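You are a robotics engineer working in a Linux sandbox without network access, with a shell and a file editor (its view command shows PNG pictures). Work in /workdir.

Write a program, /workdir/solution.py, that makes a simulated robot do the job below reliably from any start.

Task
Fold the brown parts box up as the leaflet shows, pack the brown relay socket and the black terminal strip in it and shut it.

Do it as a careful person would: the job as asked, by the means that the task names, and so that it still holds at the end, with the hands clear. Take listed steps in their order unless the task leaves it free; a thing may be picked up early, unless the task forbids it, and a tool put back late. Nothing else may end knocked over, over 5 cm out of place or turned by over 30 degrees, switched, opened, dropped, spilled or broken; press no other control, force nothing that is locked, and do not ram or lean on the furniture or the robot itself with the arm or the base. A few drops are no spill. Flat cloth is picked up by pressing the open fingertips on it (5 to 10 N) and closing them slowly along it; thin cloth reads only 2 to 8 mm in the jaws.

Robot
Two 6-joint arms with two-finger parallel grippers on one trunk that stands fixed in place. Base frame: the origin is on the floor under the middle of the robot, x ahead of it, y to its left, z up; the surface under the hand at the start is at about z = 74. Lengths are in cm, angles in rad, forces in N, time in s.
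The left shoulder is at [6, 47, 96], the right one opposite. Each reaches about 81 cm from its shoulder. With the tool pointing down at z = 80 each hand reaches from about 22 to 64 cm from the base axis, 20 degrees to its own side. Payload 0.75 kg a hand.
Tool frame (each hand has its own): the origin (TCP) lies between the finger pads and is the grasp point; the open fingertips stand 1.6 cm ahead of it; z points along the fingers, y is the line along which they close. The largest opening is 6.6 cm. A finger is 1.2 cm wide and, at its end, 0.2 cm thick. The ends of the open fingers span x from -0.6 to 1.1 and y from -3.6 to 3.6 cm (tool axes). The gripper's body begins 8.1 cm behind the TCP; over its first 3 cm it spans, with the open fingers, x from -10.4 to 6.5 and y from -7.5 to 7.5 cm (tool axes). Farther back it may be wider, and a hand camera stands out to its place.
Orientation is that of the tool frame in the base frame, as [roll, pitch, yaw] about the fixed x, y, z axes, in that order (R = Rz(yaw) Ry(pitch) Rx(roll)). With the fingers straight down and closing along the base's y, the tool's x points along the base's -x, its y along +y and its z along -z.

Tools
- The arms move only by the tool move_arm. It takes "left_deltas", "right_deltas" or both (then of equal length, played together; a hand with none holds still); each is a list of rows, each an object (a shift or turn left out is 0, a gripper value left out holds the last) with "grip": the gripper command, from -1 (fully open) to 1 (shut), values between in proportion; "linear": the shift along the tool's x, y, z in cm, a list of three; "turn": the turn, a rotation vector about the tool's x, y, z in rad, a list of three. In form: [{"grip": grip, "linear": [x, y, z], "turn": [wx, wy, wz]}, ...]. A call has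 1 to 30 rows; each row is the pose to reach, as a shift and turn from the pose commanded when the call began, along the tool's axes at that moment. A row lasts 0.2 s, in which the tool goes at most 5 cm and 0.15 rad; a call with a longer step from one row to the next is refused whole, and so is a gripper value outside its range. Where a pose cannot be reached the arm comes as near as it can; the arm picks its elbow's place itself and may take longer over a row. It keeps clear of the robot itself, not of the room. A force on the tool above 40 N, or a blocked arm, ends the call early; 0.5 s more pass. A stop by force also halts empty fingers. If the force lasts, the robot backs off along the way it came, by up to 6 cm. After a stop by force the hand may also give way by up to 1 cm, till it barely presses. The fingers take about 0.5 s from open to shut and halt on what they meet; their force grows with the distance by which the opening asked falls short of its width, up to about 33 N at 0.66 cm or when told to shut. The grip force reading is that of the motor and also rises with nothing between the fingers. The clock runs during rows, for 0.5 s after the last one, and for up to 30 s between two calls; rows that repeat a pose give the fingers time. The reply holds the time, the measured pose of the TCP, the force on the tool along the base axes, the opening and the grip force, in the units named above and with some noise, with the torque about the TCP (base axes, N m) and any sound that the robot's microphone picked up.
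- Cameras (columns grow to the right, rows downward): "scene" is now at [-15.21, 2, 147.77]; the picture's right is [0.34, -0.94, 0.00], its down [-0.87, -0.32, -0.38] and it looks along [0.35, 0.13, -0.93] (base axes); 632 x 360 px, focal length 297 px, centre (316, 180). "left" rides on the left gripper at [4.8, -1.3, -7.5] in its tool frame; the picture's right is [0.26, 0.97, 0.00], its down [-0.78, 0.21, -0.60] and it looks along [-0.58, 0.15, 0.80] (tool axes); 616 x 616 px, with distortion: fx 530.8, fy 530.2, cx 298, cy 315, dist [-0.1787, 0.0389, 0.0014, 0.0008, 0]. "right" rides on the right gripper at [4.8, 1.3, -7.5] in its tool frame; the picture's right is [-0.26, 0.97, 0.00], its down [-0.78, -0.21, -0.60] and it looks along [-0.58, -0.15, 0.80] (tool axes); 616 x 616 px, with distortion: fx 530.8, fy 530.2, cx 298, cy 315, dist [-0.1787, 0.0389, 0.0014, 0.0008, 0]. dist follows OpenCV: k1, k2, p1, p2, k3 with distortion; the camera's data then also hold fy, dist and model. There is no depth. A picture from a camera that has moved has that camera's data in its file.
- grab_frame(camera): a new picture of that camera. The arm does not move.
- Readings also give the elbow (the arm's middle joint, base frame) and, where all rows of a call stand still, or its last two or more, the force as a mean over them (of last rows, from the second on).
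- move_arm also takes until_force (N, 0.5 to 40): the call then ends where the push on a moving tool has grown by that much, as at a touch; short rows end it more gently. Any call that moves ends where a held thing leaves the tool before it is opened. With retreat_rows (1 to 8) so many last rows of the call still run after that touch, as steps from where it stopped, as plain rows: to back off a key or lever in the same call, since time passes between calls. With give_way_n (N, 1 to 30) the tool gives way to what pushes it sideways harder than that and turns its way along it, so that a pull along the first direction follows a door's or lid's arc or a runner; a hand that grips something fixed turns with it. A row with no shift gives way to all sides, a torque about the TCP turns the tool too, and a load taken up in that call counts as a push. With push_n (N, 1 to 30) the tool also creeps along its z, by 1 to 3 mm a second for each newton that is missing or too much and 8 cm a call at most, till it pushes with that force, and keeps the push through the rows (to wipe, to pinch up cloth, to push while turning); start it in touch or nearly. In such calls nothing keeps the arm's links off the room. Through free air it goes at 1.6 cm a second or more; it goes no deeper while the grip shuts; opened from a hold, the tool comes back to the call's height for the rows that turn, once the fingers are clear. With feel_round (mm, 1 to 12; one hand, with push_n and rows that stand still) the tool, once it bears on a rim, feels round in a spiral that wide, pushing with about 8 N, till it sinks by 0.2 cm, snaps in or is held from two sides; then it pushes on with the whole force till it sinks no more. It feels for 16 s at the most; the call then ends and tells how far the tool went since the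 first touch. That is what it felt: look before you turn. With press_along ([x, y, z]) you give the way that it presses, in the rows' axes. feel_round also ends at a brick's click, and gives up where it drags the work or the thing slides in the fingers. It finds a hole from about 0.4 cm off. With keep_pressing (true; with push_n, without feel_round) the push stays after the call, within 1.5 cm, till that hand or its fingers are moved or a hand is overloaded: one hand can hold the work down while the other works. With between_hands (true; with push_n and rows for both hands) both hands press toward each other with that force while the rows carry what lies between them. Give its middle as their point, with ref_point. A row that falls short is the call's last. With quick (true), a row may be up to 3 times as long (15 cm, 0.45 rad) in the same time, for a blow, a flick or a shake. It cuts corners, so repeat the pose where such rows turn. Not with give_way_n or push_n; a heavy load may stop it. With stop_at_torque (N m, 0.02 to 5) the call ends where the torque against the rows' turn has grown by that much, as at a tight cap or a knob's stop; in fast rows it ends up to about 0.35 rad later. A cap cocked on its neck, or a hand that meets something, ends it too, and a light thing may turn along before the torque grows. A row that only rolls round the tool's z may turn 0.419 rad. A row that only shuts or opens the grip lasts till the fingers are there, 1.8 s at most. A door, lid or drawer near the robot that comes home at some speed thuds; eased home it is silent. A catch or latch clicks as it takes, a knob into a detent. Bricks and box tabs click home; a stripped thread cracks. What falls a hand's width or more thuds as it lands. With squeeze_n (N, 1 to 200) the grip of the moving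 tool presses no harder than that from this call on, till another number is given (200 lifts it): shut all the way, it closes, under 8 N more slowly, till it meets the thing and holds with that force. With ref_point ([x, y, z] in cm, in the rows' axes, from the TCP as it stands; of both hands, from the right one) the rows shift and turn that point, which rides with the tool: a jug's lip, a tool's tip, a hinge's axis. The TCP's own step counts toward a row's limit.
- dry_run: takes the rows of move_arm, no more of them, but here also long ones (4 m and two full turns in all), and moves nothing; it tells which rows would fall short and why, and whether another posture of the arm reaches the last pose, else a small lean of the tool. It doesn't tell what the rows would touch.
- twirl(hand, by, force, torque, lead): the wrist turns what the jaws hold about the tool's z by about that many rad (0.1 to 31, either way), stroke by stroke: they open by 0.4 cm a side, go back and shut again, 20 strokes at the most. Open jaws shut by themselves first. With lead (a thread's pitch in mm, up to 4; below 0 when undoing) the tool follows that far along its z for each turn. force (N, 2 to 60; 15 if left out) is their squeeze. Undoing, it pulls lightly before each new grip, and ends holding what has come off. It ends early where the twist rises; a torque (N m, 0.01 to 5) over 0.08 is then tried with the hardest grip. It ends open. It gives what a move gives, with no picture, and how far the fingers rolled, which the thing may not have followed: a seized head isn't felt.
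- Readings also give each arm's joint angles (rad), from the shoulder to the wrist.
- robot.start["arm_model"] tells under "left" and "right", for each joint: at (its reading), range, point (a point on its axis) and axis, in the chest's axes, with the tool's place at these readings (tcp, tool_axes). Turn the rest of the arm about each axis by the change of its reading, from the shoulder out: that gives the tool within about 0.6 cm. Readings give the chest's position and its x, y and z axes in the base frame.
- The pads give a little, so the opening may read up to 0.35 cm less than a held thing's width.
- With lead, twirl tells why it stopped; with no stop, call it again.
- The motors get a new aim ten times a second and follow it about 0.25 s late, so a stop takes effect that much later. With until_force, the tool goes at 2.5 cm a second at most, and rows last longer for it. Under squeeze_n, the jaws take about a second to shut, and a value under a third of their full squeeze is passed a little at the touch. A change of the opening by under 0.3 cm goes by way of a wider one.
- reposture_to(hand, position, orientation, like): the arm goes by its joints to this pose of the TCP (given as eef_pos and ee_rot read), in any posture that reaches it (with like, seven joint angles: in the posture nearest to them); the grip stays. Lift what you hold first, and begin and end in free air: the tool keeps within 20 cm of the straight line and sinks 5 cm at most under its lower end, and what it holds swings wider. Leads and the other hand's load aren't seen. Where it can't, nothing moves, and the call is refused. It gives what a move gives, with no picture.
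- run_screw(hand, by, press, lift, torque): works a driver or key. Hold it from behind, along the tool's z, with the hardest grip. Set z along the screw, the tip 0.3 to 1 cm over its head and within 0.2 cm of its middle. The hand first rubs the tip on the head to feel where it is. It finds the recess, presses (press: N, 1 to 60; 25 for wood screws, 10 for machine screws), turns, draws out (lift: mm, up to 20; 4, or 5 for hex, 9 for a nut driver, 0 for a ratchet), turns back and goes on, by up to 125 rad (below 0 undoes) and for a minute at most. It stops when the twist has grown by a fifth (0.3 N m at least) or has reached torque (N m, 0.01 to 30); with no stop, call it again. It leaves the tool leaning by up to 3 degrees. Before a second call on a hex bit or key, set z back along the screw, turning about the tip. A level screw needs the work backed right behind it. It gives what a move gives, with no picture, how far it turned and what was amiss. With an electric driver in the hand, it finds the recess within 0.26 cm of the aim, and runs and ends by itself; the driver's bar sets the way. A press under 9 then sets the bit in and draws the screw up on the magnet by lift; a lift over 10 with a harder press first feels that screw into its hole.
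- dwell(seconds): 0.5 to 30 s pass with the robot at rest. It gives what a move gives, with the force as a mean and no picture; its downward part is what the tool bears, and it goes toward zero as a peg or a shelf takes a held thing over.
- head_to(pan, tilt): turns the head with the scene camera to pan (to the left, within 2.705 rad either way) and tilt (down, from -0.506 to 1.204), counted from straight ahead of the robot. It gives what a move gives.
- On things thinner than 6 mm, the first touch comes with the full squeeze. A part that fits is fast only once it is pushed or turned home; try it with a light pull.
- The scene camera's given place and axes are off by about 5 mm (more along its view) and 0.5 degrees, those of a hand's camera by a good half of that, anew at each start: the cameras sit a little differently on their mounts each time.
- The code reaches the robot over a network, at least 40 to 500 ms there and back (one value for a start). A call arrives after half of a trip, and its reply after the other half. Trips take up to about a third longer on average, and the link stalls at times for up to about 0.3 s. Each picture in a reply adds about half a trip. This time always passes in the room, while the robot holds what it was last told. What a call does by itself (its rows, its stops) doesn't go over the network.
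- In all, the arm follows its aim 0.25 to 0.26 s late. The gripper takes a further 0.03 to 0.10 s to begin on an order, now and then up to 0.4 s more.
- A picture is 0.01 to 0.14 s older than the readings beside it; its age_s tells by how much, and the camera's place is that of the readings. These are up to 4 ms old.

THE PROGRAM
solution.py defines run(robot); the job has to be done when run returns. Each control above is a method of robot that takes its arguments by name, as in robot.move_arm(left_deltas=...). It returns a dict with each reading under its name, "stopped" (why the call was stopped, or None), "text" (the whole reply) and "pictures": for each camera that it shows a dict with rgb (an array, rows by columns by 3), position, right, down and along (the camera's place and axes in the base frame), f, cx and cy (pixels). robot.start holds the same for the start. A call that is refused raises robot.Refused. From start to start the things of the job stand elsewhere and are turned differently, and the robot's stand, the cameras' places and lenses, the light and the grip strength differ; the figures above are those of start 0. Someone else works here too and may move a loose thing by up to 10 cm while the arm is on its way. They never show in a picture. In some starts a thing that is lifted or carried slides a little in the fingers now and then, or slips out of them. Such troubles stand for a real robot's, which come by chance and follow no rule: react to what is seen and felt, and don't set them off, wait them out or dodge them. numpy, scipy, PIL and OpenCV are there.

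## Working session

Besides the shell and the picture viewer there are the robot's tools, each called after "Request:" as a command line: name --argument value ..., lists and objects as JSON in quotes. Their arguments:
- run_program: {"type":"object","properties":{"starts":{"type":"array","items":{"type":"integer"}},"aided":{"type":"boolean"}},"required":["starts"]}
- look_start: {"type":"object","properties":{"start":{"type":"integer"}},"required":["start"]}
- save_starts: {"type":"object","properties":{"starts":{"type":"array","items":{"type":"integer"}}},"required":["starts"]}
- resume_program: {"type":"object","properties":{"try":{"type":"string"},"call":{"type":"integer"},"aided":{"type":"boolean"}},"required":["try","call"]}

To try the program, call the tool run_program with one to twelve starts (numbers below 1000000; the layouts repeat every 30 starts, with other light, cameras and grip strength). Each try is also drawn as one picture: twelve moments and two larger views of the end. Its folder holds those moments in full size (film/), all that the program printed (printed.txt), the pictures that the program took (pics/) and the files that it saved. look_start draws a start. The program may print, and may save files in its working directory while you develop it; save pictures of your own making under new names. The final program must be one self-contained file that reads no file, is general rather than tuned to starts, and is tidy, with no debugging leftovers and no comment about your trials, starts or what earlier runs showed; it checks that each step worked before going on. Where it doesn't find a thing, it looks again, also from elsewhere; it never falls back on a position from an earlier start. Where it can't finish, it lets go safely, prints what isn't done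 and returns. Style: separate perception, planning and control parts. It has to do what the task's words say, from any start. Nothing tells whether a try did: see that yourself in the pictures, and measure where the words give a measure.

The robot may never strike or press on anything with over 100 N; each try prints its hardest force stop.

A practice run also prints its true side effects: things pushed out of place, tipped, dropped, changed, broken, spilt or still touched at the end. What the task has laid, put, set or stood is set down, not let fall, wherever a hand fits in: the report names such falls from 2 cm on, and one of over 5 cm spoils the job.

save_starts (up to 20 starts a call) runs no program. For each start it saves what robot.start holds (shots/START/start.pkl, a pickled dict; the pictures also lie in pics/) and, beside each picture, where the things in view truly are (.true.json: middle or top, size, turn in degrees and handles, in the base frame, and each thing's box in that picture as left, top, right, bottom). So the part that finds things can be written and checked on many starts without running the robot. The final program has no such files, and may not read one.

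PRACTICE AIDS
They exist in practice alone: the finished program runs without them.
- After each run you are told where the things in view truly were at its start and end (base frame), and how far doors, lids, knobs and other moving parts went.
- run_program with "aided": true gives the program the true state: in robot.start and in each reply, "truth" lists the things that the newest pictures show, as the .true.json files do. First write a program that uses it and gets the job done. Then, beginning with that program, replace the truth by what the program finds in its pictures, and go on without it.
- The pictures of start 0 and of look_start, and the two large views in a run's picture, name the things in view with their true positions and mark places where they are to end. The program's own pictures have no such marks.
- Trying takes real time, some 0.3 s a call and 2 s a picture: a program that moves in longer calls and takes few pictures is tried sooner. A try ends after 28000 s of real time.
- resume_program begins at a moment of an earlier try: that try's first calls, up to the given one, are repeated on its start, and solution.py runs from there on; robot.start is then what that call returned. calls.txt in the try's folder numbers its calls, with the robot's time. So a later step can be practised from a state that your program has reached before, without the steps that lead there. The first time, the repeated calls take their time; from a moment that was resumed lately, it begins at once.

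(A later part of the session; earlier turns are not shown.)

```bash
cd /workdir && cat src/a_base.py src/b_perception.py
```

```text
import math
import re
from contextlib import suppress
from functools import partial
from itertools import chain

import cv2
import numpy as np
from scipy.spatial.transform import Rotation

# ======================================================================
# Geometry (cm, N, s; angles of folds and leans in degrees)
# ======================================================================

UP = np.array([0.0, 0.0, 1.0])
NONE = np.zeros(3)
TABLE = 74.0
CARD = 0.3
OPEN = 6.6


def unit(v):
    v = np.asarray(v, float)
    return v / np.linalg.norm(v)


def sin(deg):
    return math.sin(math.radians(deg))


def cos(deg):
    return math.cos(math.radians(deg))


def wrap(deg, period=360.0):
    return (deg + period / 2) % period - period / 2


def rodrigues(axis, rad):
    x, y, z = axis
    c, s = math.cos(rad), math.sin(rad)
    k = 1 - c
    return np.array([[c + x * x * k, x * y * k - z * s, x * z * k + y * s],
                     [y * x * k + z * s, c + y * y * k, y * z * k - x * s],
                     [z * x * k - y * s, z * y * k + x * s, c + z * z * k]])


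def turn(axis, deg):
    return rodrigues(axis, math.radians(deg))


def exp_rot(v):
    angle = math.sqrt(v[0] ** 2 + v[1] ** 2 + v[2] ** 2)
    return rodrigues(np.asarray(v) / angle, angle) if angle > 1e-14 else np.eye(3)


def log_rot(rot):
    return Rotation.from_matrix(rot).as_rotvec()


def nearest_rot(matrix):
    u, _, v = np.linalg.svd(matrix)
    return u @ v


def upright(x_axis):
    """Tool orientation with the fingers straight down and the tool's x along x_axis."""
    x = unit([x_axis[0], x_axis[1], 0.0])
    return np.column_stack([x, np.cross(-UP, x), -UP])


def leaned(rot, toward, deg):
    """rot with the gripper's body leaned by deg toward a horizontal direction."""
    return turn(unit(np.cross(UP, toward)), deg) @ rot


def _panels():
    """The blank: name -> (parent, point on the crease, outward direction, outline).

    Its frame lies in the middle of the base: u points to the front wall, w = z x u.
    """
    def strip(u0, w0, u1, w1):
        return [(u0, -w0), (u1, -w1), (u1, w1), (u0, w0)]

    panels = {
        'base': (None, None, None, strip(-7.7, 9.15, 7.65, 9.15)),
        'front': ('base', (7.65, 0), (1, 0), strip(7.65, 9.25, 13.15, 9.25)),
        'top': ('front', (13.15, 0), (1, 0), strip(13.15, 9.1, 13.8, 9.0)),
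        'inner': ('top', (13.8, 0), (1, 0), strip(13.8, 8.88, 19.25, 8.62)),
        'back': ('base', (-7.7, 0), (-1, 0), strip(-7.7, 9.25, -13.2, 9.25)),
        'lid': ('back', (-13.2, 0), (-1, 0), strip(-13.2, 8.6, -27.4, 8.6)),
        'flap': ('lid', (-27.4, 0), (-1, 0), strip(-27.4, 8.3, -32.15, 7.05)),
    }
    ear = [(7.3, 9.5), (13.33, 9.5), (13.33, 13.5), (11.3, 14.48), (7.3, 14.48)]
    wing = [(-13.68, 8.6), (-14.27, 10.12), (-15.3, 11.3), (-16.9, 12.46), (-18.92, 13.41),
            (-24.95, 13.42), (-26.8, 8.6)]
    for s in (1, -1):
        panels['side', s] = ('base', (0, 9.15 * s), (0, s),
                             [(-7.3, 9.15 * s), (7.3, 9.15 * s), (7.3, 14.68 * s), (-7.3, 14.68 * s)])
        panels['wing', s] = ('lid', (0, 8.6 * s), (0, s), [(u, w * s) for u, w in wing])
        for e in (1, -1):
            panels['ear', s, e] = (('side', s), (7.3 * e, 0), (e, 0), [(u * e, w * s) for u, w in ear])
    return panels


PANELS = _panels()
NEAR, FAR = 1, -1      # sign of w
FRONT, BACK = 1, -1    # sign of u


class Box:
    """Where the box lies and how far each crease is folded."""

    def __init__(self, x, y, heading, folds=None):
        self.x, self.y, self.heading = float(x), float(y), float(heading)
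        self.folds = dict(folds) if folds else {name: 0.0 for name in PANELS if name != 'base'}
        self.rot = turn(UP, self.heading)
        self.U, self.W = self.rot[:, 0], self.rot[:, 1]
        self.origin = np.array([self.x, self.y, TABLE])

    def placed(self, x, y, heading):
        return Box(x, y, heading, self.folds)

    def toward(self, goal, share):
        origin = self.origin + share * (goal.origin - self.origin)
        return self.placed(origin[0], origin[1], self.heading + share * wrap(goal.heading - self.heading))

    def folded(self, folds):
        return Box(self.x, self.y, self.heading, {**self.folds, **folds})

    def at(self, u, w, z):
        return self.origin + self.rot @ np.array([u, w, z], float)

    def frames(self):
        """For each panel (rot, shift) from flat coordinates (z = 0 in mid card) to the base frame."""
        frames = {'base': (self.rot, self.origin + CARD / 2 * UP)}
        for name, (parent, point, out, _) in PANELS.items():
            if parent:
                rot, shift = frames[parent]
                fold = turn((out[1], -out[0], 0), self.folds[name])
                pivot = np.array([point[0], point[1], 0.0])
                frames[name] = (rot @ fold, shift + rot @ (pivot - fold @ pivot))
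        return frames

    def point(self, panel, u, w, z=0.0):
        rot, shift = self.frames()[panel]
        return rot @ np.array([u, w, z], float) + shift

    def holds(self, point):
        u, w, _ = (point - self.origin) @ self.rot
        return abs(u) < 7.5 and abs(w) < 9

    def corners(self):
        return [np.array([(u, w, 0) for u, w in PANELS[name][3]]) @ rot.T + shift
                for name, (rot, shift) in self.frames().items()]


class Part:
    """A part that stands on a level; its size is along its heading and across it."""

    def __init__(self, centre, level, heading, size):
        self.foot, self.heading, self.size = np.array([centre[0], centre[1], level], float), heading, size


JOINTS = [0, 1, 3, 4, 5, 6]


class Kinematics:
    """An arm's chain, in terms of its joint readings; offsets say how far the true angles differ."""

    def __init__(self, model, offsets=0.0):
        chest = np.array([0, 0, 96.0])
        self.model = model
        self.home = np.array(model['at'])[JOINTS] - offsets
        self.limits = np.array(model['range'])[JOINTS]
        self.points = np.array(model['point'])[JOINTS] + chest
        self.axes = np.array([unit(model['axis'][j]) for j in JOINTS])
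        self.tcp = np.array(model['tcp']) + chest
        self.tool = nearest_rot(np.array(model['tool_axes']).T)
        self.shoulder = self.points[1]

    def chain(self, q):
        """TCP, tool orientation, and the joints' axes and places."""
        rot, shift, axes, points = np.eye(3), np.zeros(3), [], []
        for axis, point, angle in zip(self.axes, self.points, q - self.home):
            axes.append(rot @ axis)
            points.append(rot @ point + shift)
            step = rodrigues(axis, angle)
            shift = shift + rot @ (point - step @ point)
            rot = rot @ step
        return rot @ self.tcp + shift, rot @ self.tool, np.array(axes), np.array(points)

    def forward(self, q):
        pos, rot, axes, points = self.chain(q)
        return pos, rot, np.vstack([np.cross(axes, pos - points).T, axes.T])

    def weight(self, q):
        """The torque (N m) of the arm's own weight at each joint."""
        tcp, _, axes, points = self.chain(q)
        torque = np.zeros(6)
        for last, mass, middle in ((1, 0.8, (points[1] + points[2]) / 2), (2, 0.9, (points[2] + points[4]) / 2),
                                   (5, 0.9, 0.6 * points[4] + 0.4 * tcp)):
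            torque[:last + 1] += 0.098 * mass * np.sum(np.cross(middle - points, -UP) * axes, axis=1)[:last + 1]
        return torque

    def inverse(self, pos, rot, q):
        """Joint angles near q for a pose, and whether they reach it."""
        q = np.array(q, float)
        weight = np.array([1, 1, 1, 20, 20, 20.0])
        for _ in range(40):
            p, r, jac = self.forward(q)
            error = np.r_[pos - p, log_rot(rot @ r.T)] * weight
            if np.linalg.norm(error) < 2e-3:
                break
            jac = jac * weight[:, None]
            step = np.linalg.solve(jac.T @ jac + 0.3 * np.eye(6), jac.T @ error)
            q = np.clip(q + step * min(1, 0.4 / np.abs(step).max()), *self.limits.T)
        return q, np.linalg.norm(error) < 0.05 and q[2] > 0.15

    def posture(self, pos, rot):
        """The plainest joint angles for a pose (wrist least twisted), or None if it is out of reach."""
        reach = pos - 20 * rot[:, 2] - self.shoulder
        rest = self.tcp - self.shoulder
        swing = math.atan2(reach[1], reach[0]) - math.atan2(rest[1], rest[0])
        found = []
        for twist, roll in ((0, 0), (0, 2.2), (0, -2.2), (1.3, -1.3), (-1.3, 1.3)):
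            q, reached = self.inverse(pos, rot, [self.home[0] + swing * self.axes[0][2], 0.6, 1.7, twist, 0.7, roll])
            if reached:
                found.append(q)
                if abs(q[3]) < 1.6 and abs(q[5]) < 2.7:
                    break
        return min(found, key=lambda q: abs(q[3]) + 3 * max(0, abs(q[5]) - 2.7), default=None)


class Trouble(Exception):
    """A step did not go as it should."""


class Way:
    """A waypoint: TCP pose, opening, and the force that the fingertips are to exert there."""

    def __init__(self, pos, rot, gap, force=NONE):
        self.pos, self.rot, self.gap, self.force = np.asarray(pos, float), rot, gap, force

    def but(self, shift=NONE, gap=None, force=None):
        return Way(self.pos + shift, self.rot, self.gap if gap is None else gap,
                   self.force if force is None else force)

    def tip(self, toward=None):
        return self.pos + tip_offset(self.rot, self.gap, toward)

    def turned(self, pivot, rot):
        return Way(pivot + rot @ (self.pos - pivot), rot @ self.rot, self.gap, self.force)


def tip_offset(rot, gap, toward=None):
    """From the TCP to the tip of the finger on the side `toward` (None: midway between the tips)."""
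    side = 0.0 if toward is None else np.sign(rot[:, 1] @ toward)
    return rot @ np.array([0.27, side * gap / 2, 1.6])


def tip_at(point, rot, gap, toward=None, force=NONE):
    return Way(point - tip_offset(rot, gap, toward), rot, gap, force)


def distance(a, b):
    """The shift (cm) and the turn (rad) between two waypoints."""
    return np.linalg.norm(b.pos - a.pos), np.linalg.norm(log_rot(a.rot.T @ b.rot))


def between(a, b, count):
    """count even steps from waypoint a to b."""
    spin = log_rot(a.rot.T @ b.rot)
    return [Way(a.pos + t * (b.pos - a.pos), a.rot @ exp_rot(t * spin), a.gap + t * (b.gap - a.gap),
                a.force + t * (b.force - a.force)) for t in np.arange(1, count + 1) / count]


def interpolate(start, ways, step):
    rows = []
    for way in ways:
        shift, spin = distance(start, way)
        need = max(shift / step, spin / 0.125, abs(way.gap - start.gap) / 2.2, np.linalg.norm(way.force - start.force) / 10)
        rows += between(start, way, max(1, math.ceil(need - 1e-6)))
        start = way
    return rows


# ======================================================================
# Perception
# ======================================================================

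UNSEEN = (-1, -1, -1)      # the colour of what a picture does not show


def warmth(rgb):
    return (rgb[..., 0] - rgb[..., 2]) / (rgb[..., 0] + rgb[..., 2] + 20)


def redness(rgb):
    return (rgb[..., 0] - rgb[..., 1]) / (rgb[..., 0] + rgb[..., 1] + 20)


def yellowness(rgb):
    return (rgb[..., 1] - rgb[..., 2]) / (rgb[..., 1] + rgb[..., 2] + 20)


def is_card(rgb):
    return warmth(rgb) > 0.09


def is_table(rgb):
    return redness(rgb) < -0.075


def white_balance(rgb):
    """Gains that give the green table its true colour."""
    rgb = rgb.astype(np.float32)
    table = rgb[(redness(rgb) < -0.08) & (rgb[..., 1] > rgb[..., 2]) & (rgb[..., 1] > 60) & (rgb[..., 1] < 245)]
    if len(table) < 2000:
        return None
    return np.float32([0.728, 1.0, 0.862]) / np.median(table / table[:, 1:2], axis=0)


class View:
    """A picture and the place of its camera. kin and joints are those of the arm that carries it."""

    def __init__(self, camera, picture, gains, kin=None, joints=None):
        self.camera, self.kin, self.joints = camera, kin, joints
        self.rgb = cv2.GaussianBlur(picture['rgb'].astype(np.float32) * gains, (0, 0), 1.0 if kin else 0.5)
        self.focal = np.array([picture['f'], picture.get('fy', picture['f'])])
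        self.centre = np.array([picture['cx'], picture['cy']])
        self.dist = picture.get('dist', np.zeros(5))
        axes = np.column_stack([picture['right'], picture['down'], picture['along']])
        self.reported = self.pos, self.rot = np.array(picture['position'], float), nearest_rot(axes)

    def hide_fingers(self, gap):
        """Blank out the hand's own fingers, which mirror the colours around them."""
        tcp, rot = self.kin.chain(self.joints)[:2]
        for side in (1, -1):
            corners = [(x, side * y, 1.8 - back) for back in (0, 3, 5) for x in (-0.4 - 0.41 * back, 1.0 + 0.26 * back)
                       for y in (gap / 2 - 0.2, gap / 2 + 0.5 + 0.45 * back)]
            cv2.fillConvexPoly(self.rgb, cv2.convexHull(np.int32(self.project(corners @ rot.T + tcp))), UNSEEN)

    def correct(self, errors):
        """Place the camera, given how it sits on its mount (6 numbers) and its arm's joint offsets (6)."""
        pos, rot = self.reported
        if self.kin:
            read, true = self.kin.chain(self.joints), self.kin.chain(self.joints + errors[6:])
            spin = true[1] @ read[1].T
            pos, rot = true[0] + spin @ (pos - read[0]), spin @ rot
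        self.pos, self.rot = pos + rot @ errors[:3], rot @ exp_rot(errors[3:6])
        return self

    def project(self, points):
        local = (points - self.pos) @ self.rot
        x, y = np.moveaxis(np.clip(local[..., :2] / np.maximum(local[..., 2:], 0.1), -5, 5), -1, 0)
        k1, k2, p1, p2, _ = self.dist
        r2 = np.minimum(x * x + y * y, 1.5)
        radial = 1 + k1 * r2 + k2 * r2 * r2
        bent = [x * radial + 2 * p1 * x * y + p2 * (r2 + 2 * x * x), y * radial + p1 * (r2 + 2 * y * y) + 2 * p2 * x * y]
        return np.stack(bent, -1) * self.focal + self.centre

    def colours(self, pixels):
        """The picture's colours at these pixels."""
        flat = pixels.reshape(len(pixels), -1, 2).astype(np.float32)
        return cv2.remap(self.rgb, flat, None, cv2.INTER_LINEAR, borderValue=UNSEEN).reshape(pixels.shape[:-1] + (3,))


class Outline:
    """The panels' edges in short straight pieces, in flat coordinates."""

    def __init__(self):
        self.names, self.bounds, pieces = list(PANELS), [], []
        for index, name in enumerate(self.names):
            corners = np.array([(u, w, 0.0) for u, w in PANELS[name][3]])
            normals = []
            for a, b in zip(corners, np.roll(corners, -1, axis=0)):
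                out = unit(np.cross(b - a, UP))
                normals.append(out * np.sign(out @ (a - corners.mean(axis=0))))
                count = math.ceil(np.linalg.norm(b - a) / 1.8)
                pieces += [(index, a + (k + 0.5) / count * (b - a), (b - a) / count / 2, normals[-1]) for k in range(count)]
< truncated lines 382-430 >
...t[:, :, 2], axis=1)) * rim
        point = point + face[:, None] * rot[:, :, 2]
        depth = (point - view.pos) @ view.rot[:, 2]
        pixel = view.project(point)
        shown = ((OUTLINE.first_hit(frames, view.pos, point, panel) > -0.25) & (beside > 0.9) & (length > 0.2) & (depth > 4)
                 & np.all((pixel > 0) & (pixel < view.rgb.shape[1::-1]), axis=1))
        self.panel, self.rim, self.length = panel[shown], rim[shown], length[shown]
        self.flat = (OUTLINE.middle[pieces] + face[:, None] * UP)[shown]
        self.grain = depth[shown] / view.focal[0]
        self.found, self.support = np.zeros(shown.sum(), bool), np.zeros(shown.sum())
        self.planes = np.zeros((shown.sum(), 3))
        if shown.any():
            self.search(point[shown], half[shown], across[shown], reach)

    def search(self, point, half, across, reach):
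        view, step = self.view, np.maximum(self.grain / 2, reach / 16)
        line = view.project(point[:, None] + np.linspace(-0.8, 0.8, 6)[:, None] * half[:, None])
        way = view.project(point + step[:, None] * across) - view.project(point)
        rgb = view.colours(line[:, :, None] + self.STEPS[:, None] * way[:, None, None])
        card, table, rgb = is_card(rgb).mean(axis=1) > 0.6, is_table(rgb).mean(axis=1) > 0.8, rgb.mean(axis=1)
        inside, before, after, outside = np.s_[:, :-10], np.s_[:, 3:-7], np.s_[:, 7:-3], np.s_[:, 10:]
        brown, light = rgb[..., 0] - rgb[..., 2], rgb.sum(axis=2)
        behind = table[outside] | (~card[outside] & (rgb[outside][..., 2] > np.maximum(rgb[inside][..., 0], 150)))
        rim = (brown[before] - brown[after]) / (light[inside] + 30) / 0.06 * behind
        seam = np.abs(light[before] - light[after]) / (light[before] + light[after] + 30) / 0.06 * card[outside]
        offset = self.STEPS[5:-5] * step[:, None]
        strength = np.maximum(np.where(self.rim[:, None], rim, seam) * card[inside], 0)
        best = np.argmax(strength * np.exp(-(offset / reach) ** 2), axis=1)[:, None]
        near = np.clip(best + np.arange(-2, 3), 0, offset.shape[1] - 1)
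        weight = np.take_along_axis(strength, near, 1) ** 3 + 1e-9
        offset = np.sum(np.take_along_axis(offset, near, 1) * weight, axis=1) / weight.sum(axis=1)
        strength = np.minimum(np.take_along_axis(strength, best, 1)[:, 0], 1)
        self.found = (strength > 0.45) & (np.abs(offset) < reach) & (self.rim | (reach < 1))
        planes = np.cross(half, point + offset[:, None] * across - view.pos)
        self.planes = planes / np.linalg.norm(planes, axis=1)[:, None] @ view.rot
        against = np.where(self.rim, np.maximum(table[:, 15], 0.5 * card[:, 27]), np.maximum(table[:, 15], 0.3 * card[:, 21]))
        agree = strength * np.exp(-(offset / reach) ** 2) * np.where(self.rim, 1.0, 0.7) * self.found
        self.support = self.length * np.where(self.found, agree, -against)

    def misses(self, frames):
        """How far (cm) each found piece lies from the edge in the picture."""
        panel = self.panel[self.found]
        point = np.einsum('nij,nj->ni', frames[0][panel], self.flat[self.found]) + frames[1][panel]
        return np.sum((point - self.view.pos) @ self.view.rot * self.planes[self.found], axis=1)

    def noise(self):
        return (np.where(self.rim, 0.07, 0.25) + 0.4 * self.grain)[self.found]


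def adjust(model, spread, views, reaches):
    """The parameters (and their uncertainty) that lay the outline on the views' edges.

    model(x) returns the box and may move the views' cameras; spread is how far x may lie from zero.
    """
    x = np.zeros(len(spread))
    for reach in reaches:
        box = model(x)
        edges = [Edges(view, box, reach) for view in views]
        noise = np.concatenate([e.noise() for e in edges])

        def misses(x):
            frames = OUTLINE.frames(model(x))
            return np.concatenate([e.misses(frames) for e in edges])

        miss = misses(x)
        slope = np.column_stack([(misses(x + nudge) - miss) / 0.01 for nudge in np.diag(0.01 * spread)])
        move = np.zeros(len(x))
        for share in (0.7, 0.5, 0.35, 0.25, 0.25):
            weight = 1 / (noise * (1 + ((miss + slope @ move) / (share * reach + noise)) ** 2)) ** 2
            normal = slope.T * weight @ slope + np.eye(len(x))
            move = -np.linalg.solve(normal, slope.T @ (weight * miss) + x / spread)
        x = x + move * spread
    return x, spread * np.sqrt(np.diag(np.linalg.inv(normal)))


def agreement(box, views):
    """The share of the outline in sight that the views bear out, and its length (cm)."""
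    support = np.concatenate([Edges(view, box, 0.6).support for view in views])
    length = 2 * np.abs(support).sum()
    return 2 * support.clip(0).sum() / (length + 1e-6), length


def sweep(box, views, ranges):
    """The box with some creases set to the angles, within their ranges, that the views bear out best."""
    pieces = np.unique(np.concatenate([OUTLINE.borne_by(name) for name in ranges]))
    grid = np.meshgrid(*[np.arange(low, high + 0.1, step) for low, high, step in ranges.values()])
    trials = [box.folded(dict(zip(ranges, angles))) for angles in np.reshape(grid, (len(ranges), -1)).T]
    return max(trials, key=lambda trial: sum(Edges(view, trial, 0.5, pieces).support.sum() for view in views))


def fit(box, views, play):
    """The box moved and bent a little to match the views; play: crease -> how far it may be off."""
    def model(x):
        folds = {name: box.folds[name] + change for name, change in zip(play, x[3:])}
        return box.placed(box.x + x[0], box.y + x[1], box.heading + x[2]).folded(folds)

    return model(adjust(model, np.array([1.0, 1.0, 4.0, *play.values()]), views, (1.6, 0.8, 0.5, 0.4))[0])


class Map:
    """A square of a level, as a view shows it."""

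    def __init__(self, view, centre, half, scale, z):
        self.view, self.centre, self.scale, self.z = view, np.array(centre[:2], float), scale, z
        self.steps = np.arange(-int(half * scale), int(half * scale) + 1) / scale
        self.x, self.y = np.meshgrid(centre[0] + self.steps, centre[1] + self.steps, indexing='ij')
        self.rgb = view.colours(view.project(np.stack([self.x, self.y, np.full_like(self.x, z)], -1)))

    def cover(self, bodies):
        """The cells that these convex bodies (each a set of corners) hide from the camera."""
        mask = np.zeros(self.x.shape, np.uint8)
        for corners in bodies:
            rays = corners - self.view.pos
            shadow = (self.view.pos + rays * (self.z - self.view.pos[2]) / rays[:, 2:])[:, :2]
            cells = (shadow - self.centre - self.steps[0])[:, ::-1] * self.scale
            cv2.fillConvexPoly(mask, cv2.convexHull(np.int32(cells * 16)), 1, shift=4)
        return mask

    def spread(self, mask, by):
        """A mask grown (or shrunk) by so many cm."""
        disc = cv2.getStructuringElement(cv2.MORPH_ELLIPSE, (2 * round(abs(by) * self.scale) + 1,) * 2)
        return cv2.dilate(mask, disc) if by > 0 else cv2.erode(mask, disc)

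    def close(self, mask, by):
        return self.spread(self.spread(mask, by), -by)

    def match(self, evidence, bodies, reach, fringe):
        """The best score of bodies shifted by up to reach (cm), with evidence under them and none around; the shift."""
        shape = cv2.GaussianBlur(np.float32(self.cover(bodies)), (0, 0), 0.7)
        cut = int(reach * self.scale)
        pattern = (shape - 0.5 * (self.spread(shape, fringe) - shape))[cut:-cut, cut:-cut]
        scores = cv2.matchTemplate(evidence, pattern, cv2.TM_CCORR) / self.scale ** 2
        return scores.max(), (np.array(np.unravel_index(np.argmax(scores), scores.shape)) - cut) / self.scale


def locate(box, view, reach, headings):
    """The box at the place within reach (cm), and the heading, where it covers most brown and least green."""
    table = Map(view, box.origin, reach + 45, 1.5, TABLE)
    brown = np.float32(is_card(table.rgb)) - 1.5 * np.float32(is_table(table.rgb))
    matches = [(*table.match(brown, box.placed(box.x, box.y, h).corners(), reach, 2), h) for h in headings]
    _, shift, heading = max(matches, key=lambda match: match[0])
    return box.placed(box.x + shift[0], box.y + shift[1], heading)


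def track(box, views, doubts):
    """The box as the views show it, or None. The first view is the head's.

    Each doubt gives ranges (low, high, step) for creases that may have changed; the others keep their angles.
    """
    doubtful = [name for ranges in doubts for name in ranges]
    play = {name: 3.0 for name, angle in box.folds.items() if abs(angle) > 3} | dict.fromkeys(doubtful, 5.0)

    def refine(box):
        box = fit(box, views, {})
        for ranges in doubts:
            box = sweep(box, views, ranges)
        return fit(box, views, play)

    found = refine(box)
    if agreement(found, views[:1])[0] < 0.88:
        other = refine(locate(box, views[0], 14, box.heading + np.arange(-44, 45, 4)))
        found = max(found, other, key=lambda b: sum(Edges(view, b, 0.6).support.sum() for view in views))
    share, length = agreement(found, views)
    if share < 0.7 or length < 25:
        return None
    return box.placed(found.x, found.y, found.heading).folded({name: found.folds[name] for name in doubtful})


class Surroundings:
    """The order board and the table's near edge, from a view of the head with the arms out of the way."""

    def __init__(self, view, box):
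        table = Map(view, (45, -5), 50, 2, TABLE + 0.5)
        pale = np.uint8((warmth(table.rgb) > 0.06) & (table.rgb[..., 1] > 60))
        pale[table.spread(table.cover(box.corners()), 1) > 0] = 0
        pale = cv2.morphologyEx(pale, cv2.MORPH_OPEN, np.ones((3, 3), np.uint8)) > 0
        self.board = np.column_stack([table.x[pale], table.y[pale]])
        green = is_table(table.rgb) & (table.rgb[..., 1] > 0.55 * np.median(table.rgb[is_table(table.rgb), 1]))
        starts = table.x[np.argmax(green, axis=0), 0]
        free = ~table.cover(box.corners())[np.argmax(green, axis=0) - 2, np.arange(len(starts))].astype(bool)
        lanes = free & green.any(axis=0) & (np.abs(table.y[0] + 22) < 32)
        self.edge = float(np.median(starts[lanes]))

    def room(self, low, high):
        """The y up to which the table is free between two values of x."""
        x, y = self.board.T
        return float(y[(x > low) & (x < high) & (y > -10)].min(initial=np.inf))


def split(ground, blob, solid):
    """A blob too large for one part, cut in two along the line that crosses the fewest solid cells."""
    if blob.sum() < 34 * ground.scale ** 2:
        return [blob]
    cuts = []
    for angle in range(0, 180, 10):
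        along = ground.x * cos(angle) + ground.y * sin(angle)
        cuts += [(np.sum(np.abs(along[blob & solid] - at) < 0.3), along > at)
                 for at in np.percentile(along[blob], np.arange(28, 73, 2))]
    crossed, beyond = min(cuts, key=lambda cut: cut[0])
    return [blob & beyond, blob & ~beyond] if crossed < 0.6 * 3.6 * ground.scale ** 2 else [blob]


def find_parts(view, centre, half, scale):
    """The colourless things of a part's size that stand free on the table, the board or the card."""
    height = 1.4
    ground = Map(view, centre, half, scale, TABLE + 1 + height / 2)
    colour = cv2.GaussianBlur(np.ptp(ground.rgb, axis=2), (0, 0), 0.1 * scale)
    seen = ground.spread(np.uint8(ground.rgb[..., 0] >= 0), -0.2) > 0
    plain = (colour < 0.6 * ground.close(colour, 3.5)) & (yellowness(ground.rgb) < 0.11) & ~is_table(ground.rgb) & seen
    count, labels = cv2.connectedComponents(ground.spread(ground.spread(ground.close(np.uint8(plain), 0.4), -0.6), 0.6))
    blobs = [labels == label for label in range(1, count) if 4.5 < np.sum(labels == label) / scale ** 2 < 70]
    taken = ground.spread(np.uint8(sum(blobs, np.zeros(labels.shape))), 0.4) > 0
    light = np.log(ground.rgb[..., 1] + 30)
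    slope = cv2.Sobel(light, cv2.CV_32F, 0, 1) + 1j * cv2.Sobel(light, cv2.CV_32F, 1, 0)
    parts = []
    for blob in [piece for blob in blobs for piece in split(ground, blob, plain)]:
        near = ground.spread(np.uint8(blob), 0.4) > 0
        ring = ground.rgb[(ground.spread(np.uint8(blob), 1.4) > 0) & ~taken]
        if np.mean((is_table(ring) | (warmth(ring) > 0.06)) & (ring[:, 1] > 40)) < 0.85:
            continue
        heading = np.degrees(np.angle(np.sum((slope ** 4 / (np.abs(slope) ** 2 + 1e-6))[near]))) / 4
        axes = turn(UP, heading)[:2, :2]
        low, high = np.percentile(np.column_stack([ground.x[blob], ground.y[blob]]) @ axes, (4, 96), axis=0)
        ray = np.r_[axes @ (low + high) / 2, ground.z] - view.pos
        level = TABLE + (0 if np.mean(is_table(ring)) > 0.75 else 1)
        middle = view.pos + ray * (level + height / 2 - view.pos[2]) / ray[2]
        size = (high - low) / 0.92 - 0.6 * height * np.abs(ray[:2] @ axes / ray[2])
        parts.append(Part(middle, level, heading + 90 * (size[1] > size[0]), np.sort(size)[::-1]))
    return parts


def is_there(view, part):
    """Whether a close view still shows something colourless in the middle of the part's place."""
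    spots = np.reshape(np.meshgrid(*[np.linspace(-0.25, 0.25, 7) * size for size in part.size], [1.0]), (3, -1)).T
    rgb = view.colours(view.project(spots @ turn(UP, part.heading).T + part.foot))
    rgb = rgb[rgb[:, 0] >= 0]
    return len(rgb) < 10 or np.mean((yellowness(rgb) < 0.11) & ~is_table(rgb)) > 0.65


class Eyes:
    """The three cameras, with what is known of their errors."""

    SPREAD = {'scene': np.r_[0.5, 0.5, 0.9, np.radians([0.5] * 3)],
              'left': np.r_[[0.25] * 3, np.radians([0.3] * 3 + [2.5] * 6)],
              'right': np.r_[[0.25] * 3, np.radians([0.3] * 3 + [2.5] * 6)]}

    def __init__(self):
        self.errors = {camera: np.zeros(len(spread)) for camera, spread in self.SPREAD.items()}
        self.gains = {}

    def view(self, camera, picture, kin=None, joints=None, gap=None):
        if self.gains.get(camera) is None:
            self.gains[camera] = white_balance(picture['rgb'])
        gains = np.ones(3, np.float32) if self.gains[camera] is None else self.gains[camera]
        view = View(camera, picture, gains, kin, joints)
        if kin:
            view.hide_fingers(gap)
        return view.correct(self.errors[camera])

    def calibrate(self, box, views):
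        """Find the cameras' and the joints' errors from views of the flat blank; returns its place."""
        spread = np.concatenate([[1.5, 1.5, 2.0], *self.SPREAD.values()])
        cuts = 3 + np.cumsum([0] + [len(s) for s in self.SPREAD.values()])

        def model(x):
            self.errors = {camera: x[a:b] for camera, a, b in zip(self.SPREAD, cuts, cuts[1:])}
            for view in views:
                view.correct(self.errors[view.camera])
            return box.placed(box.x + x[0], box.y + x[1], box.heading + x[2])

        return model(adjust(model, spread, views, (5.0, 3.5, 2.0, 1.0, 0.5, 0.3, 0.3))[0])
```

```bash
cd /workdir && cat src/c_planning.py
```

```text
# ======================================================================
# Planning: the hands' waypoints for each step, from where the box and the parts are
# ======================================================================

SQUARE = 90.0          # the heading at which the box is worked on: front wall to the left
PLATFORM = 17.5        # the robot's own platform overhangs the table up to this x
REST = {'left': Way([26, 45, 100], upright([-1, 0, 0]), OPEN), 'right': Way([26, -47, 100], upright([-1, 0, 0]), OPEN)}
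DRAG_SPOTS = {'left': [(u, w) for u in (16.5, 10.4) for w in (0, 4, -4)] + [(16.5, -7), (10.4, -7), (10.4, -11.5)],
              'right': [(u, w) for u in (-16, -10.4, -4) for w in (0, -5, 5)] + [(-10.4, -11.5)]}


class Places:
    """Where the box is put for each step: within both arms' reach, on the table and clear of the board."""

    def __init__(self, around):
        y = min(-19.0, around.room(19, 52) - 21.5)
        self.side = {FAR: (34.5, y), NEAR: (max(40.3, min(around.edge, 26) + 16.5), y)}
        self.front = (32.0, min(y, around.room(27, 37) - 25))
        y = min(-10.0, around.room(19, 50) - 12)
        self.roll, self.lid = (31.0, y), (35.5, y)


def bearing(box, u, w, x_axis, lean, gap):
    """The fingertips on the flat card at (u, w), the hand leaning toward its own x."""
    return tip_at(box.at(u, w, CARD + 0.3 * abs(sin(lean))), leaned(upright(x_axis), x_axis, lean), gap)


def astride(box, panel, u, w, along, flip, gap):
    """The jaws on both sides of a panel, with the tips at (u, w) and pointing along it."""
    rot, shift = box.frames()[panel]
    z, y = rot @ unit([along[0], along[1], 0]), flip * rot[:, 2]
    return tip_at(rot @ np.array([u, w, 0]) + shift, np.column_stack([np.cross(y, z), y, z]), gap)


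def lengthwise(box, lean):
    """The hand closing along the box's length, its body leaning toward the front."""
    return leaned(upright(box.W), box.U, lean)


def arc(begin, end):
    """The angles on the way from one to another."""
    return np.linspace(begin, end, math.ceil(abs(end - begin) / 6.5) + 1)[1:]


def drawn_back(way, by):
    return way.but(-by * way.rot[:, 2], force=NONE)


def feasible(kin, way):
    """Within reach with some to spare, and with the gripper's body clear of the robot's platform."""
    body = np.array([(x, y, -8.0) for x, y in ((6.5, 0), (-11, 0), (0, 7.5), (0, -7.5))]) @ way.rot.T + way.pos
    if np.any((body[:, 0] < PLATFORM + 2) & (body[:, 2] < 87)) or np.linalg.norm(way.pos - 20 * way.rot[:, 2] - kin.shoulder) > 59:
        return False
    q = kin.posture(way.pos, way.rot)
    return q is not None and q[1] < kin.limits[1, 1] - 0.03


def first_feasible(kin, options):
    """The first option (a list of waypoints) that the arm can follow."""
    for ways in options:
        if all(feasible(kin, way) for way in ways):
            return ways
    raise Trouble('it is out of reach')


def viewpoint(hand, target, distance, rot):
    """The waypoint at which the hand's camera looks at a target."""
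    side = 1 if hand == 'right' else -1
    camera, sight = np.array([4.8, 1.3 * side, -7.5]), np.array([-0.58, -0.15 * side, 0.8])
    return Way(target - rot @ (camera + distance * sight), rot, OPEN)


def survey_ways(box, hand):
    """Viewpoints around the flat blank in postures varied enough to tell the joints' offsets apart."""
    U, W = box.U, box.W
    views = {'right': [(-14, 3, 28, -W - 0.4 * U, -U, 10), (-2, -9, 20, -U, -U, 0), (-4, 4, 24, -U, -U, 18), (0, 0, 36, -U, -U, 0),
                       (-20, -5, 24, W, U, 10), (-22, -6, 26, W, -U, 45), (-24, 2, 24, U, -U, 30), (0, 0, 33, U, -U, 30)],
             'left': [(12, 2, 22, -W, U, 20), (2, 0, 30, U, U, 22), (12, 7, 19, U, U, 0), (8, 0, 33, U, U, 0),
                      (14, -5, 22, W, U, 18), (8, -4, 27, W, U, 45), (12, 0, 30, W - U, U, 25)]}[hand]
    return [viewpoint(hand, box.at(u, w, 0), distance, leaned(upright(x), toward, lean))
            for u, w, distance, x, toward, lean in views]


def overhead(box):
    return viewpoint('right', box.at(1, 0, 3), 31, leaned(upright(box.U), -box.U, 33))


def drag_ways(kins, box, goal):
    """A place as near to the goal as both hands can drag the flat blank, and where their fingertips start."""
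    def options(hand, stop):
        for lean in (0, 20, 33):
            for u, w in DRAG_SPOTS[hand]:
                toward = unit((kins[hand].shoulder - box.at(u, w, 0)) * (1, 1, 0))
                yield [bearing(b, u, w, toward, lean, 1.0) for b in (box, stop)]

    for share in (1, 0.7, 0.4):
        stop = box.toward(goal, share)
        with suppress(Trouble):
            return stop, [first_feasible(kins[hand], options(hand, stop))[0] for hand in ('left', 'right')]
    raise Trouble('it is out of reach')


def drag_path(way, box, goal, count):
    """The rows of a hand that presses on the blank and takes it from its place to the goal."""
    spot = (way.tip() - box.origin) @ box.rot
    tips = [box.toward(goal, share).at(*spot) for share in np.linspace(0, 1, count + 1)]
    pull = 0.45 * abs(way.force[2]) * min(1.0, np.linalg.norm(tips[-1] - tips[0]) / 0.5)
    rows = [way.but(b - tips[0], force=way.force + pull * unit(b - a + 1e-9)) for a, b in zip(tips, tips[1:])]
    return [way.but(force=rows[0].force)] + rows + [rows[-1], rows[-1].but(force=way.force)]


def side_grips(kin, box, goal):
    """The right hand astride the raised far side: at the box's place and at the goal."""
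    def grip(b, lean):
        return astride(b.folded({('side', FAR): 93}), ('side', FAR), -2, -12.4, (sin(lean), cos(lean)), 1, 3)

    return first_feasible(kin, ([grip(box, lean), grip(goal, lean)] for lean in (0, 18, 32)))


def wall_grips(kin, box, goal):
    """The left hand astride the finished front wall: at the box's place and at the goal."""
    def grip(b, w, lean):
        return tip_at(b.at(7.33, w, 2.5), leaned(upright(b.W), b.W, lean), 3)

    options = ((1.5, 15), (3, 25), (3, 35), (-2, 15), (-4.5, 15))
    return first_feasible(kin, ([grip(box, w, lean), grip(goal, w, lean)] for w, lean in options))


def ledge(box, u, z, w=3):
    """The backs of the left hand's shut fingers toward the top of the front wall."""
    return tip_at(box.at(u, w, z), lengthwise(box, 56), 0)


class SidePlan:
    """A side is first prised off the table, then pushed up and far enough over to stay upright."""

    U = -4.0

    def __init__(self, box, side):
        self.box, self.side, self.out = box, side, side * box.W
        self.crease = box.at(self.U, 9.15 * side, 0)
        self.rot = leaned(leaned(upright(-box.U), -box.U, 30), self.out, 4)

    def straddle(self, tilt):
        """One fingertip on the table just outside the edge, the other on the card at the crease."""
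        return tip_at(self.crease + 5.93 * self.out, leaned(upright(-self.box.U), self.out, tilt), OPEN, self.out)

    def prise(self, way, pivot, angles):
        return [way.but(force=-19 * UP).turned(pivot, turn(np.cross(self.out, UP), a)) for a in angles]

    def hold(self, kin):
        box = self.box
        return first_feasible(kin, ([bearing(box, u, -0.5 - 1.5 * self.side, turn(UP, 15) @ box.U, lean, 4.5)]
                                    for u, lean in ((5.5, 40), (6.5, 44), (9, 44), (11, 44))))[0]

    def at(self, r, z, force=NONE):
        return tip_at(self.crease + r * self.out + z * UP, self.rot, OPEN, self.out, force)

    def across(self, angle):
        return -sin(angle) * self.out + cos(angle) * UP

    def under_edge(self, angle):
        return self.at(5.55 * cos(angle), max(0, 5.55 * sin(angle) - 1.1), 3 * self.across(angle) - 2 * self.out)

    def on_face(self, angle):
        return self.at(4.6 * cos(angle) + 0.15 * sin(angle), 4.6 * sin(angle) + 0.15 - 0.15 * cos(angle), 3 * self.across(angle))

    def rise(self):
        return [self.at(5.4, 0.4), *map(self.under_edge, range(20, 80, 8)), *map(self.on_face, range(85, 136, 10))]

    def angle(self, way):
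        """The side's angle, by the place of the fingertip that pushes it."""
        tip = way.tip(self.out) - self.crease
        return math.degrees(math.atan2(tip[2] - 0.15, tip @ self.out)) + 2

    def further(self, angle, force):
        return self.on_face(angle).but(force=-force * (cos(28) * UP + sin(28) * self.out))

    def leave(self):
        return [self.on_face(a).but(force=NONE) for a in range(140, 89, -15)] + [self.at(3, 5), self.at(3.5, 8)]


class EarPlan:
    """An ear is pinched lightly, swung far past square and brought back to it."""

    LEAST, TOP = -22, 157      # the range through which the wrist rolls along

    def __init__(self, box, side, end):
        self.box, self.side, self.end, self.name = box, side, end, ('ear', side, end)
        self.begin = box.folds[self.name]

    def at(self, angle, gap, inward=0.0):
        side, end = self.side, self.end
        lean = 24 if (side, end) == (NEAR, FRONT) else 0
        place, roll = (astride(self.box.folded({('side', side): 91, self.name: a}), self.name, 11.6 * end, 12.7 * side,
                               (end * sin(lean), -side * cos(lean)), -end, gap) for a in (angle, max(angle, self.LEAST)))
        return tip_at(place.tip() - inward * side * self.box.W, roll.rot, gap)

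    def swing(self):
        begin = max(self.begin, self.LEAST)
        angles = np.linspace(begin, self.TOP, math.ceil((self.TOP - begin) / 7) + 1)
        return [self.at(a, 0.33, np.interp(a, (60, 110), (0.2, 0.6)) * (a > begin)) for a in angles]

    def leave(self):
        last = self.at(90, 1.6).but(0.65 * self.end * self.box.U)
        return [self.at(self.TOP - 10, 1.0, 0.6), *[self.at(a, 1.6, 0.4) for a in np.linspace(self.TOP - 17, 100, 6)],
                last, last, last.but(gap=3), last.but(6 * UP, 3)]


class FrontPlan:
    """The front wall is raised by its free end; then the inner wall is rolled over the ears and pressed home."""

    W = 1.0

    def __init__(self, box):
        self.box, self.curled = box, box.folds['top'] + box.folds['inner'] > 60

    def tilted(self, way):
        """A grip on the far side, after rolling the box about its near crease so that its front edge lifts."""
        return way.turned(self.box.at(0, 8.5, 0), turn(self.box.U, -13))

    def under(self, angle, r=9.7):
        box = self.box.folded({'front': angle, 'top': 0, 'inner': 0})
        lean, gap = np.interp(angle, (40, 80), (45, 31)), np.interp(angle, (20, 45), (OPEN, 3.0))
        return tip_at(box.point('front', 7.65 + r, 0, -0.15), lengthwise(box, lean), gap, box.U)

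    def push(self, front, top, inner, r, lean, gap=None):
        """The inner fingertip on the inner wall; the outer one backs the front wall unless gap is given."""
        box = self.box
        tip = box.folded({'front': front, 'top': top, 'inner': inner}).point('inner', 13.8 + r, self.W, -CARD / 2)
        if gap is None:
            gap = min(6.5, (7.9 - (tip - box.origin) @ box.U) / cos(lean))
        return tip_at(tip, lengthwise(box, lean), gap, -box.U)

    def backing(self, front):
        """The outer fingertip on the front wall, the inner one above an inner wall that is curled already."""
        tip = self.box.folded({'front': front}).point('front', 7.65 + 4.5, self.W, -CARD / 2)
        return tip_at(tip, lengthwise(self.box, 63), 6.5, self.box.U)

    def approach(self):
        folds = self.box.folds
        if self.curled:
            return drawn_back(self.backing(folds['front'] - 12), 5)
        return self.push(folds['front'], folds['top'], folds['inner'], 4.0, 30, 6.5).but(2.2 * self.box.U)

    def raise_wall(self):
        folds = self.box.folds
        if self.curled:
            return [self.backing(a) for a in np.linspace(folds['front'] - 12, 88, 7)]
        path = [(60, 2, 1, 4.0, 30), (75, 3, 2, 3.5, 30), (86, 6, 4, 2.7, 30), (89, 20, 8, 2.4, 30), (89, 35, 12, 2.5, 31),
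                (89, 48, 16, 2.9, 32)]
        return [self.push(a, max(t, min(folds['top'], 48)), max(i, min(folds['inner'], 16)), r, lean, 6.5)
                for a, t, i, r, lean in path if a > min(folds['front'], 80)] + [self.push(88, 55, 20, 3.3, 32, 6)]

    def roll(self):
        return [self.push(90, *pose) for pose in ((60, 22, 3.5, 32), (75, 28, 3.8, 25), (85, 35, 4, 17), (90, 45, 4.2, 9),
                                                  (90, 55, 4.4, 3), (90, 65, 4.5, 0))]

    def pinch(self, gap, z, lean=0, force=NONE):
        """The jaws astride the double wall, the outer fingertip on the front wall at height z."""
        return tip_at(self.box.at(7.85, self.W, z), lengthwise(self.box, lean), gap, self.box.U, force)

    def flat_on_top(self, w):
        return tip_at(self.box.at(5.3, w, 6.5), lengthwise(self.box, 80), OPEN, -UP)


class LidPlan:
    """The back wall and the lid are raised by the flap; then the wings and the flap are swung in."""

    def __init__(self, box):
        self.box = box

    def tilted(self, way):
        """A grip on the front wall, after tipping the box forward so that the flap lifts."""
        return way.turned(self.box.at(7.8, 0, 0), turn(self.box.W, 8))

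    def under(self, back, gap):
        box = self.box.folded({'back': back, 'lid': 0, 'flap': 0})
        return tip_at(box.point('flap', -29.3, -2.5, -0.15), lengthwise(box, -58), gap, -UP)

    def on_flap(self, gap, **folds):
        return astride(self.box.folded({'lid': 0, 'flap': 0} | folds), 'flap', -29.3, -2.5, (1, 0), 1, gap)

    def over(self, lid, lean, gap):
        box = self.box.folded({'back': 91, 'lid': lid, 'flap': 0})
        return tip_at(box.point('flap', -29.3, -2.5, -0.2), lengthwise(box, lean), gap, -box.U)

    def raise_back(self):
        return ([self.under(a, np.interp(a, (8, 32), (OPEN, 1.2))) for a in range(8, 33, 6)]
                + [self.on_flap(1.2, back=a) for a in range(38, 91, 7)]
                + [self.over(*pose) for pose in ((12, 0, 1.5), (24, 0, 2.2), (36, 0, 2.8), (48, -4, 3.3), (58, -8, 3.6))])

    def leave_back(self):
        last = self.on_flap(5, back=45, lid=30)
        return [self.over(40, -4, 3.3), self.on_flap(4, back=65, lid=32), last, drawn_back(last, 6)]

    def wing(self, side, angle, gap):
        name = ('wing', side)
        return astride(self.box.folded({name: angle}), name, -24.0, 12.1 * side, (cos(28), -side * sin(28)), -side, gap)

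    def flap(self, angle, gap):
        """On the flap; the lid sinks as it is swung, to keep the hand within reach."""
        folds = self.box.folds
        back = np.interp(angle, (folds['flap'] + 20, max(90, folds['flap'] + 40)), (folds['back'], 55 - folds['lid']))
        return self.on_flap(gap, back=back, lid=folds['lid'], flap=angle)


class ShutPlan:
    """The right hand raises the back wall and lowers the lid while the left one steers the flap in."""

    def __init__(self, box):
        self.box = box

    def ease_side(self, force):
        """From inside, the fingertips bend the far side outward so that its wing will pass."""
        box = self.box
        inside = tip_at(box.at(3, -6.3, 4.2), lengthwise(box, -8), 0)
        push = inside.but(-2 * box.W, force=-force * box.W)
        return [inside.but(18 * UP), inside, inside.but(-1.2 * box.W), *[push] * 4, inside, inside.but(18 * UP)]

    def behind(self, back, lid, lean, gap, r=4.5):
        tip = self.box.folded({'back': back, 'lid': lid}).point('lid', -13.2 - r, 0, -0.2)
        return tip_at(tip, lengthwise(self.box, -lean), gap, self.box.U)

    def approach(self):
        start = self.behind(self.box.folds['back'], self.box.folds['lid'], 74, 0.5, 4.8)
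        return [start.but(-14 * self.box.U + 12 * UP), start.but(-12 * self.box.U + UP), start.but(-1.5 * self.box.U), start]

    @staticmethod
    def span(lid):
        """The lean and opening at which one fingertip is on the lid, at radius r, and one on the upright back wall."""
        r = np.interp(lid, (35, 75), (4.6, 5.7))
        down, behind = 1.7 + r * cos(lid) + 0.2 * sin(lid), r * sin(lid) + 0.2 - 0.2 * cos(lid)
        return math.degrees(math.atan2(down, behind)), math.hypot(down, behind), r

    def cradle(self, lid, down=0, forward=0):
        return self.behind(90, lid, *self.span(lid)).but(force=-down * UP + forward * self.box.U)

    def raise_back(self):
        back, lid = self.box.folds['back'], self.box.folds['lid']
        return [self.behind(a, lid, min(lean, self.span(lid)[0] + 90 - a), gap)
                for a, lean, gap in ((45, 74, 1.5), (58, 72, 3), (70, 72, 4.5), (85, 70, 5.9))
                if a > min(back, 80)] + [self.cradle(lid + 3, 1, 2)]

    def lower_lid(self):
        path = ((38, 1, 2), (44, 1, 2), (50, 2, 2), (56, 2, 2), (61, 2, 1))
        return [self.cradle(*pose) for pose in path if pose[0] > min(self.box.folds['lid'] + 3, 60)]

    def horn(self, lid, flap, push):
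        """The left hand's shut fingers against the flap's edge, their backs upright like a shoehorn."""
        box = self.box
        edge = box.folded({'back': 90, 'lid': lid, 'flap': flap}).point('flap', -32.15, 0, -0.15)
        tip = np.r_[edge[:2], max(edge[2] - 1.8, TABLE + 6.2)]
        return tip_at(tip, lengthwise(box, 25), 0).but(0.2 * box.U, force=-push * box.U)

    def bend_flap(self):
        """Both hands' waypoints: the lid is held while the flap is pushed in over the front wall."""
        return ([self.horn(61, a, np.interp(a, (62, 87), (0, 3))) for a in np.linspace(62, 103, 8)],
                [self.cradle(61, force, min(3, force)) for force in np.linspace(2, 4.5, 8)])

    def guide_flap(self, push):
        """Both hands' waypoints: the flap slides down the shoehorn."""
        return ([self.horn(65, 105, push), self.horn(70, 104, push), self.horn(70, 102, push)],
                [self.cradle(66, 6, 3), self.cradle(72, 7, 3), self.cradle(77, 7, 3)])


class PackPlan:
    """A part is taken across two sides that have room beside them and set down at w in the box."""

    def __init__(self, kin, box, part, others, w):
        def crowding(grip):
            tips = [grip.tip(side * grip.rot[:, 1]) for side in (1, -1)]
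            return max([0] + [5 - np.linalg.norm((tip - other.foot)[:2]) for tip in tips for other in others])

        options = []
        for lean, off in ((22, 70), (30, 70), (37, 60), (18, 115)):
            for quarter in (0, 2, 1, 3):
                toward = turn(UP, part.heading + 90 * quarter)[:, 0]
                if toward @ unit((kin.shoulder - part.foot) * (1, 1, 0)) > cos(off):
                    gap = min(OPEN, part.size[1 - quarter % 2] + 2.4)
                    grip = tip_at(part.foot + 0.55 * UP, leaned(upright(toward), toward, lean), gap)
                    height = CARD + 0.6 + 2.7 * sin(abs(lean - 26))
                    options += [[grip.but(6 * UP), grip, tip_at(box.at(u, w, height), leaned(upright(box.U), box.U, 26), 0)]
                                for u in (0.3, 1.0)]
        _, self.grip, self.drop = first_feasible(kin, sorted(options, key=lambda ways: round(crowding(ways[1]))))
        self.box = box

    def carry(self):
        """Waypoints that keep low, and rise only to pass the front wall."""
        low = self.drop.but(15 * self.box.U + 4.2 * UP)
        return low, [self.drop.but(12 * self.box.U + 6.6 * UP), self.drop.but(2.5 * self.box.U + 6.6 * UP), self.drop.but(3 * UP)]


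def viewpoints_over(kin, spot):
    """Viewpoints for the left camera that show a spot clear of the fingers, steepest first."""
    ways = []
    for swing, lean, distance in ((0, -20, 22), (40, -20, 22), (0, -8, 24), (40, -8, 24), (0, 5, 26), (130, -25, 26), (-130, -25, 26)):
        x_axis = turn(UP, swing) @ unit((kin.shoulder - spot) * (1, 1, 0))
        ways.append(viewpoint('left', spot - 2.5 * x_axis, distance, leaned(upright(x_axis), x_axis, lean)))
    return [way for way in ways if way.tip()[2] > TABLE + 8 and feasible(kin, way)]


def search_spots(box):
    """A round for the left camera: over the box and the table beside it."""
    return [box.at(u, w, 1) for u, w in ((0, 0), (18, 0), (20, -13), (33, -13), (33, 0), (46, 0), (46, -13))]
```

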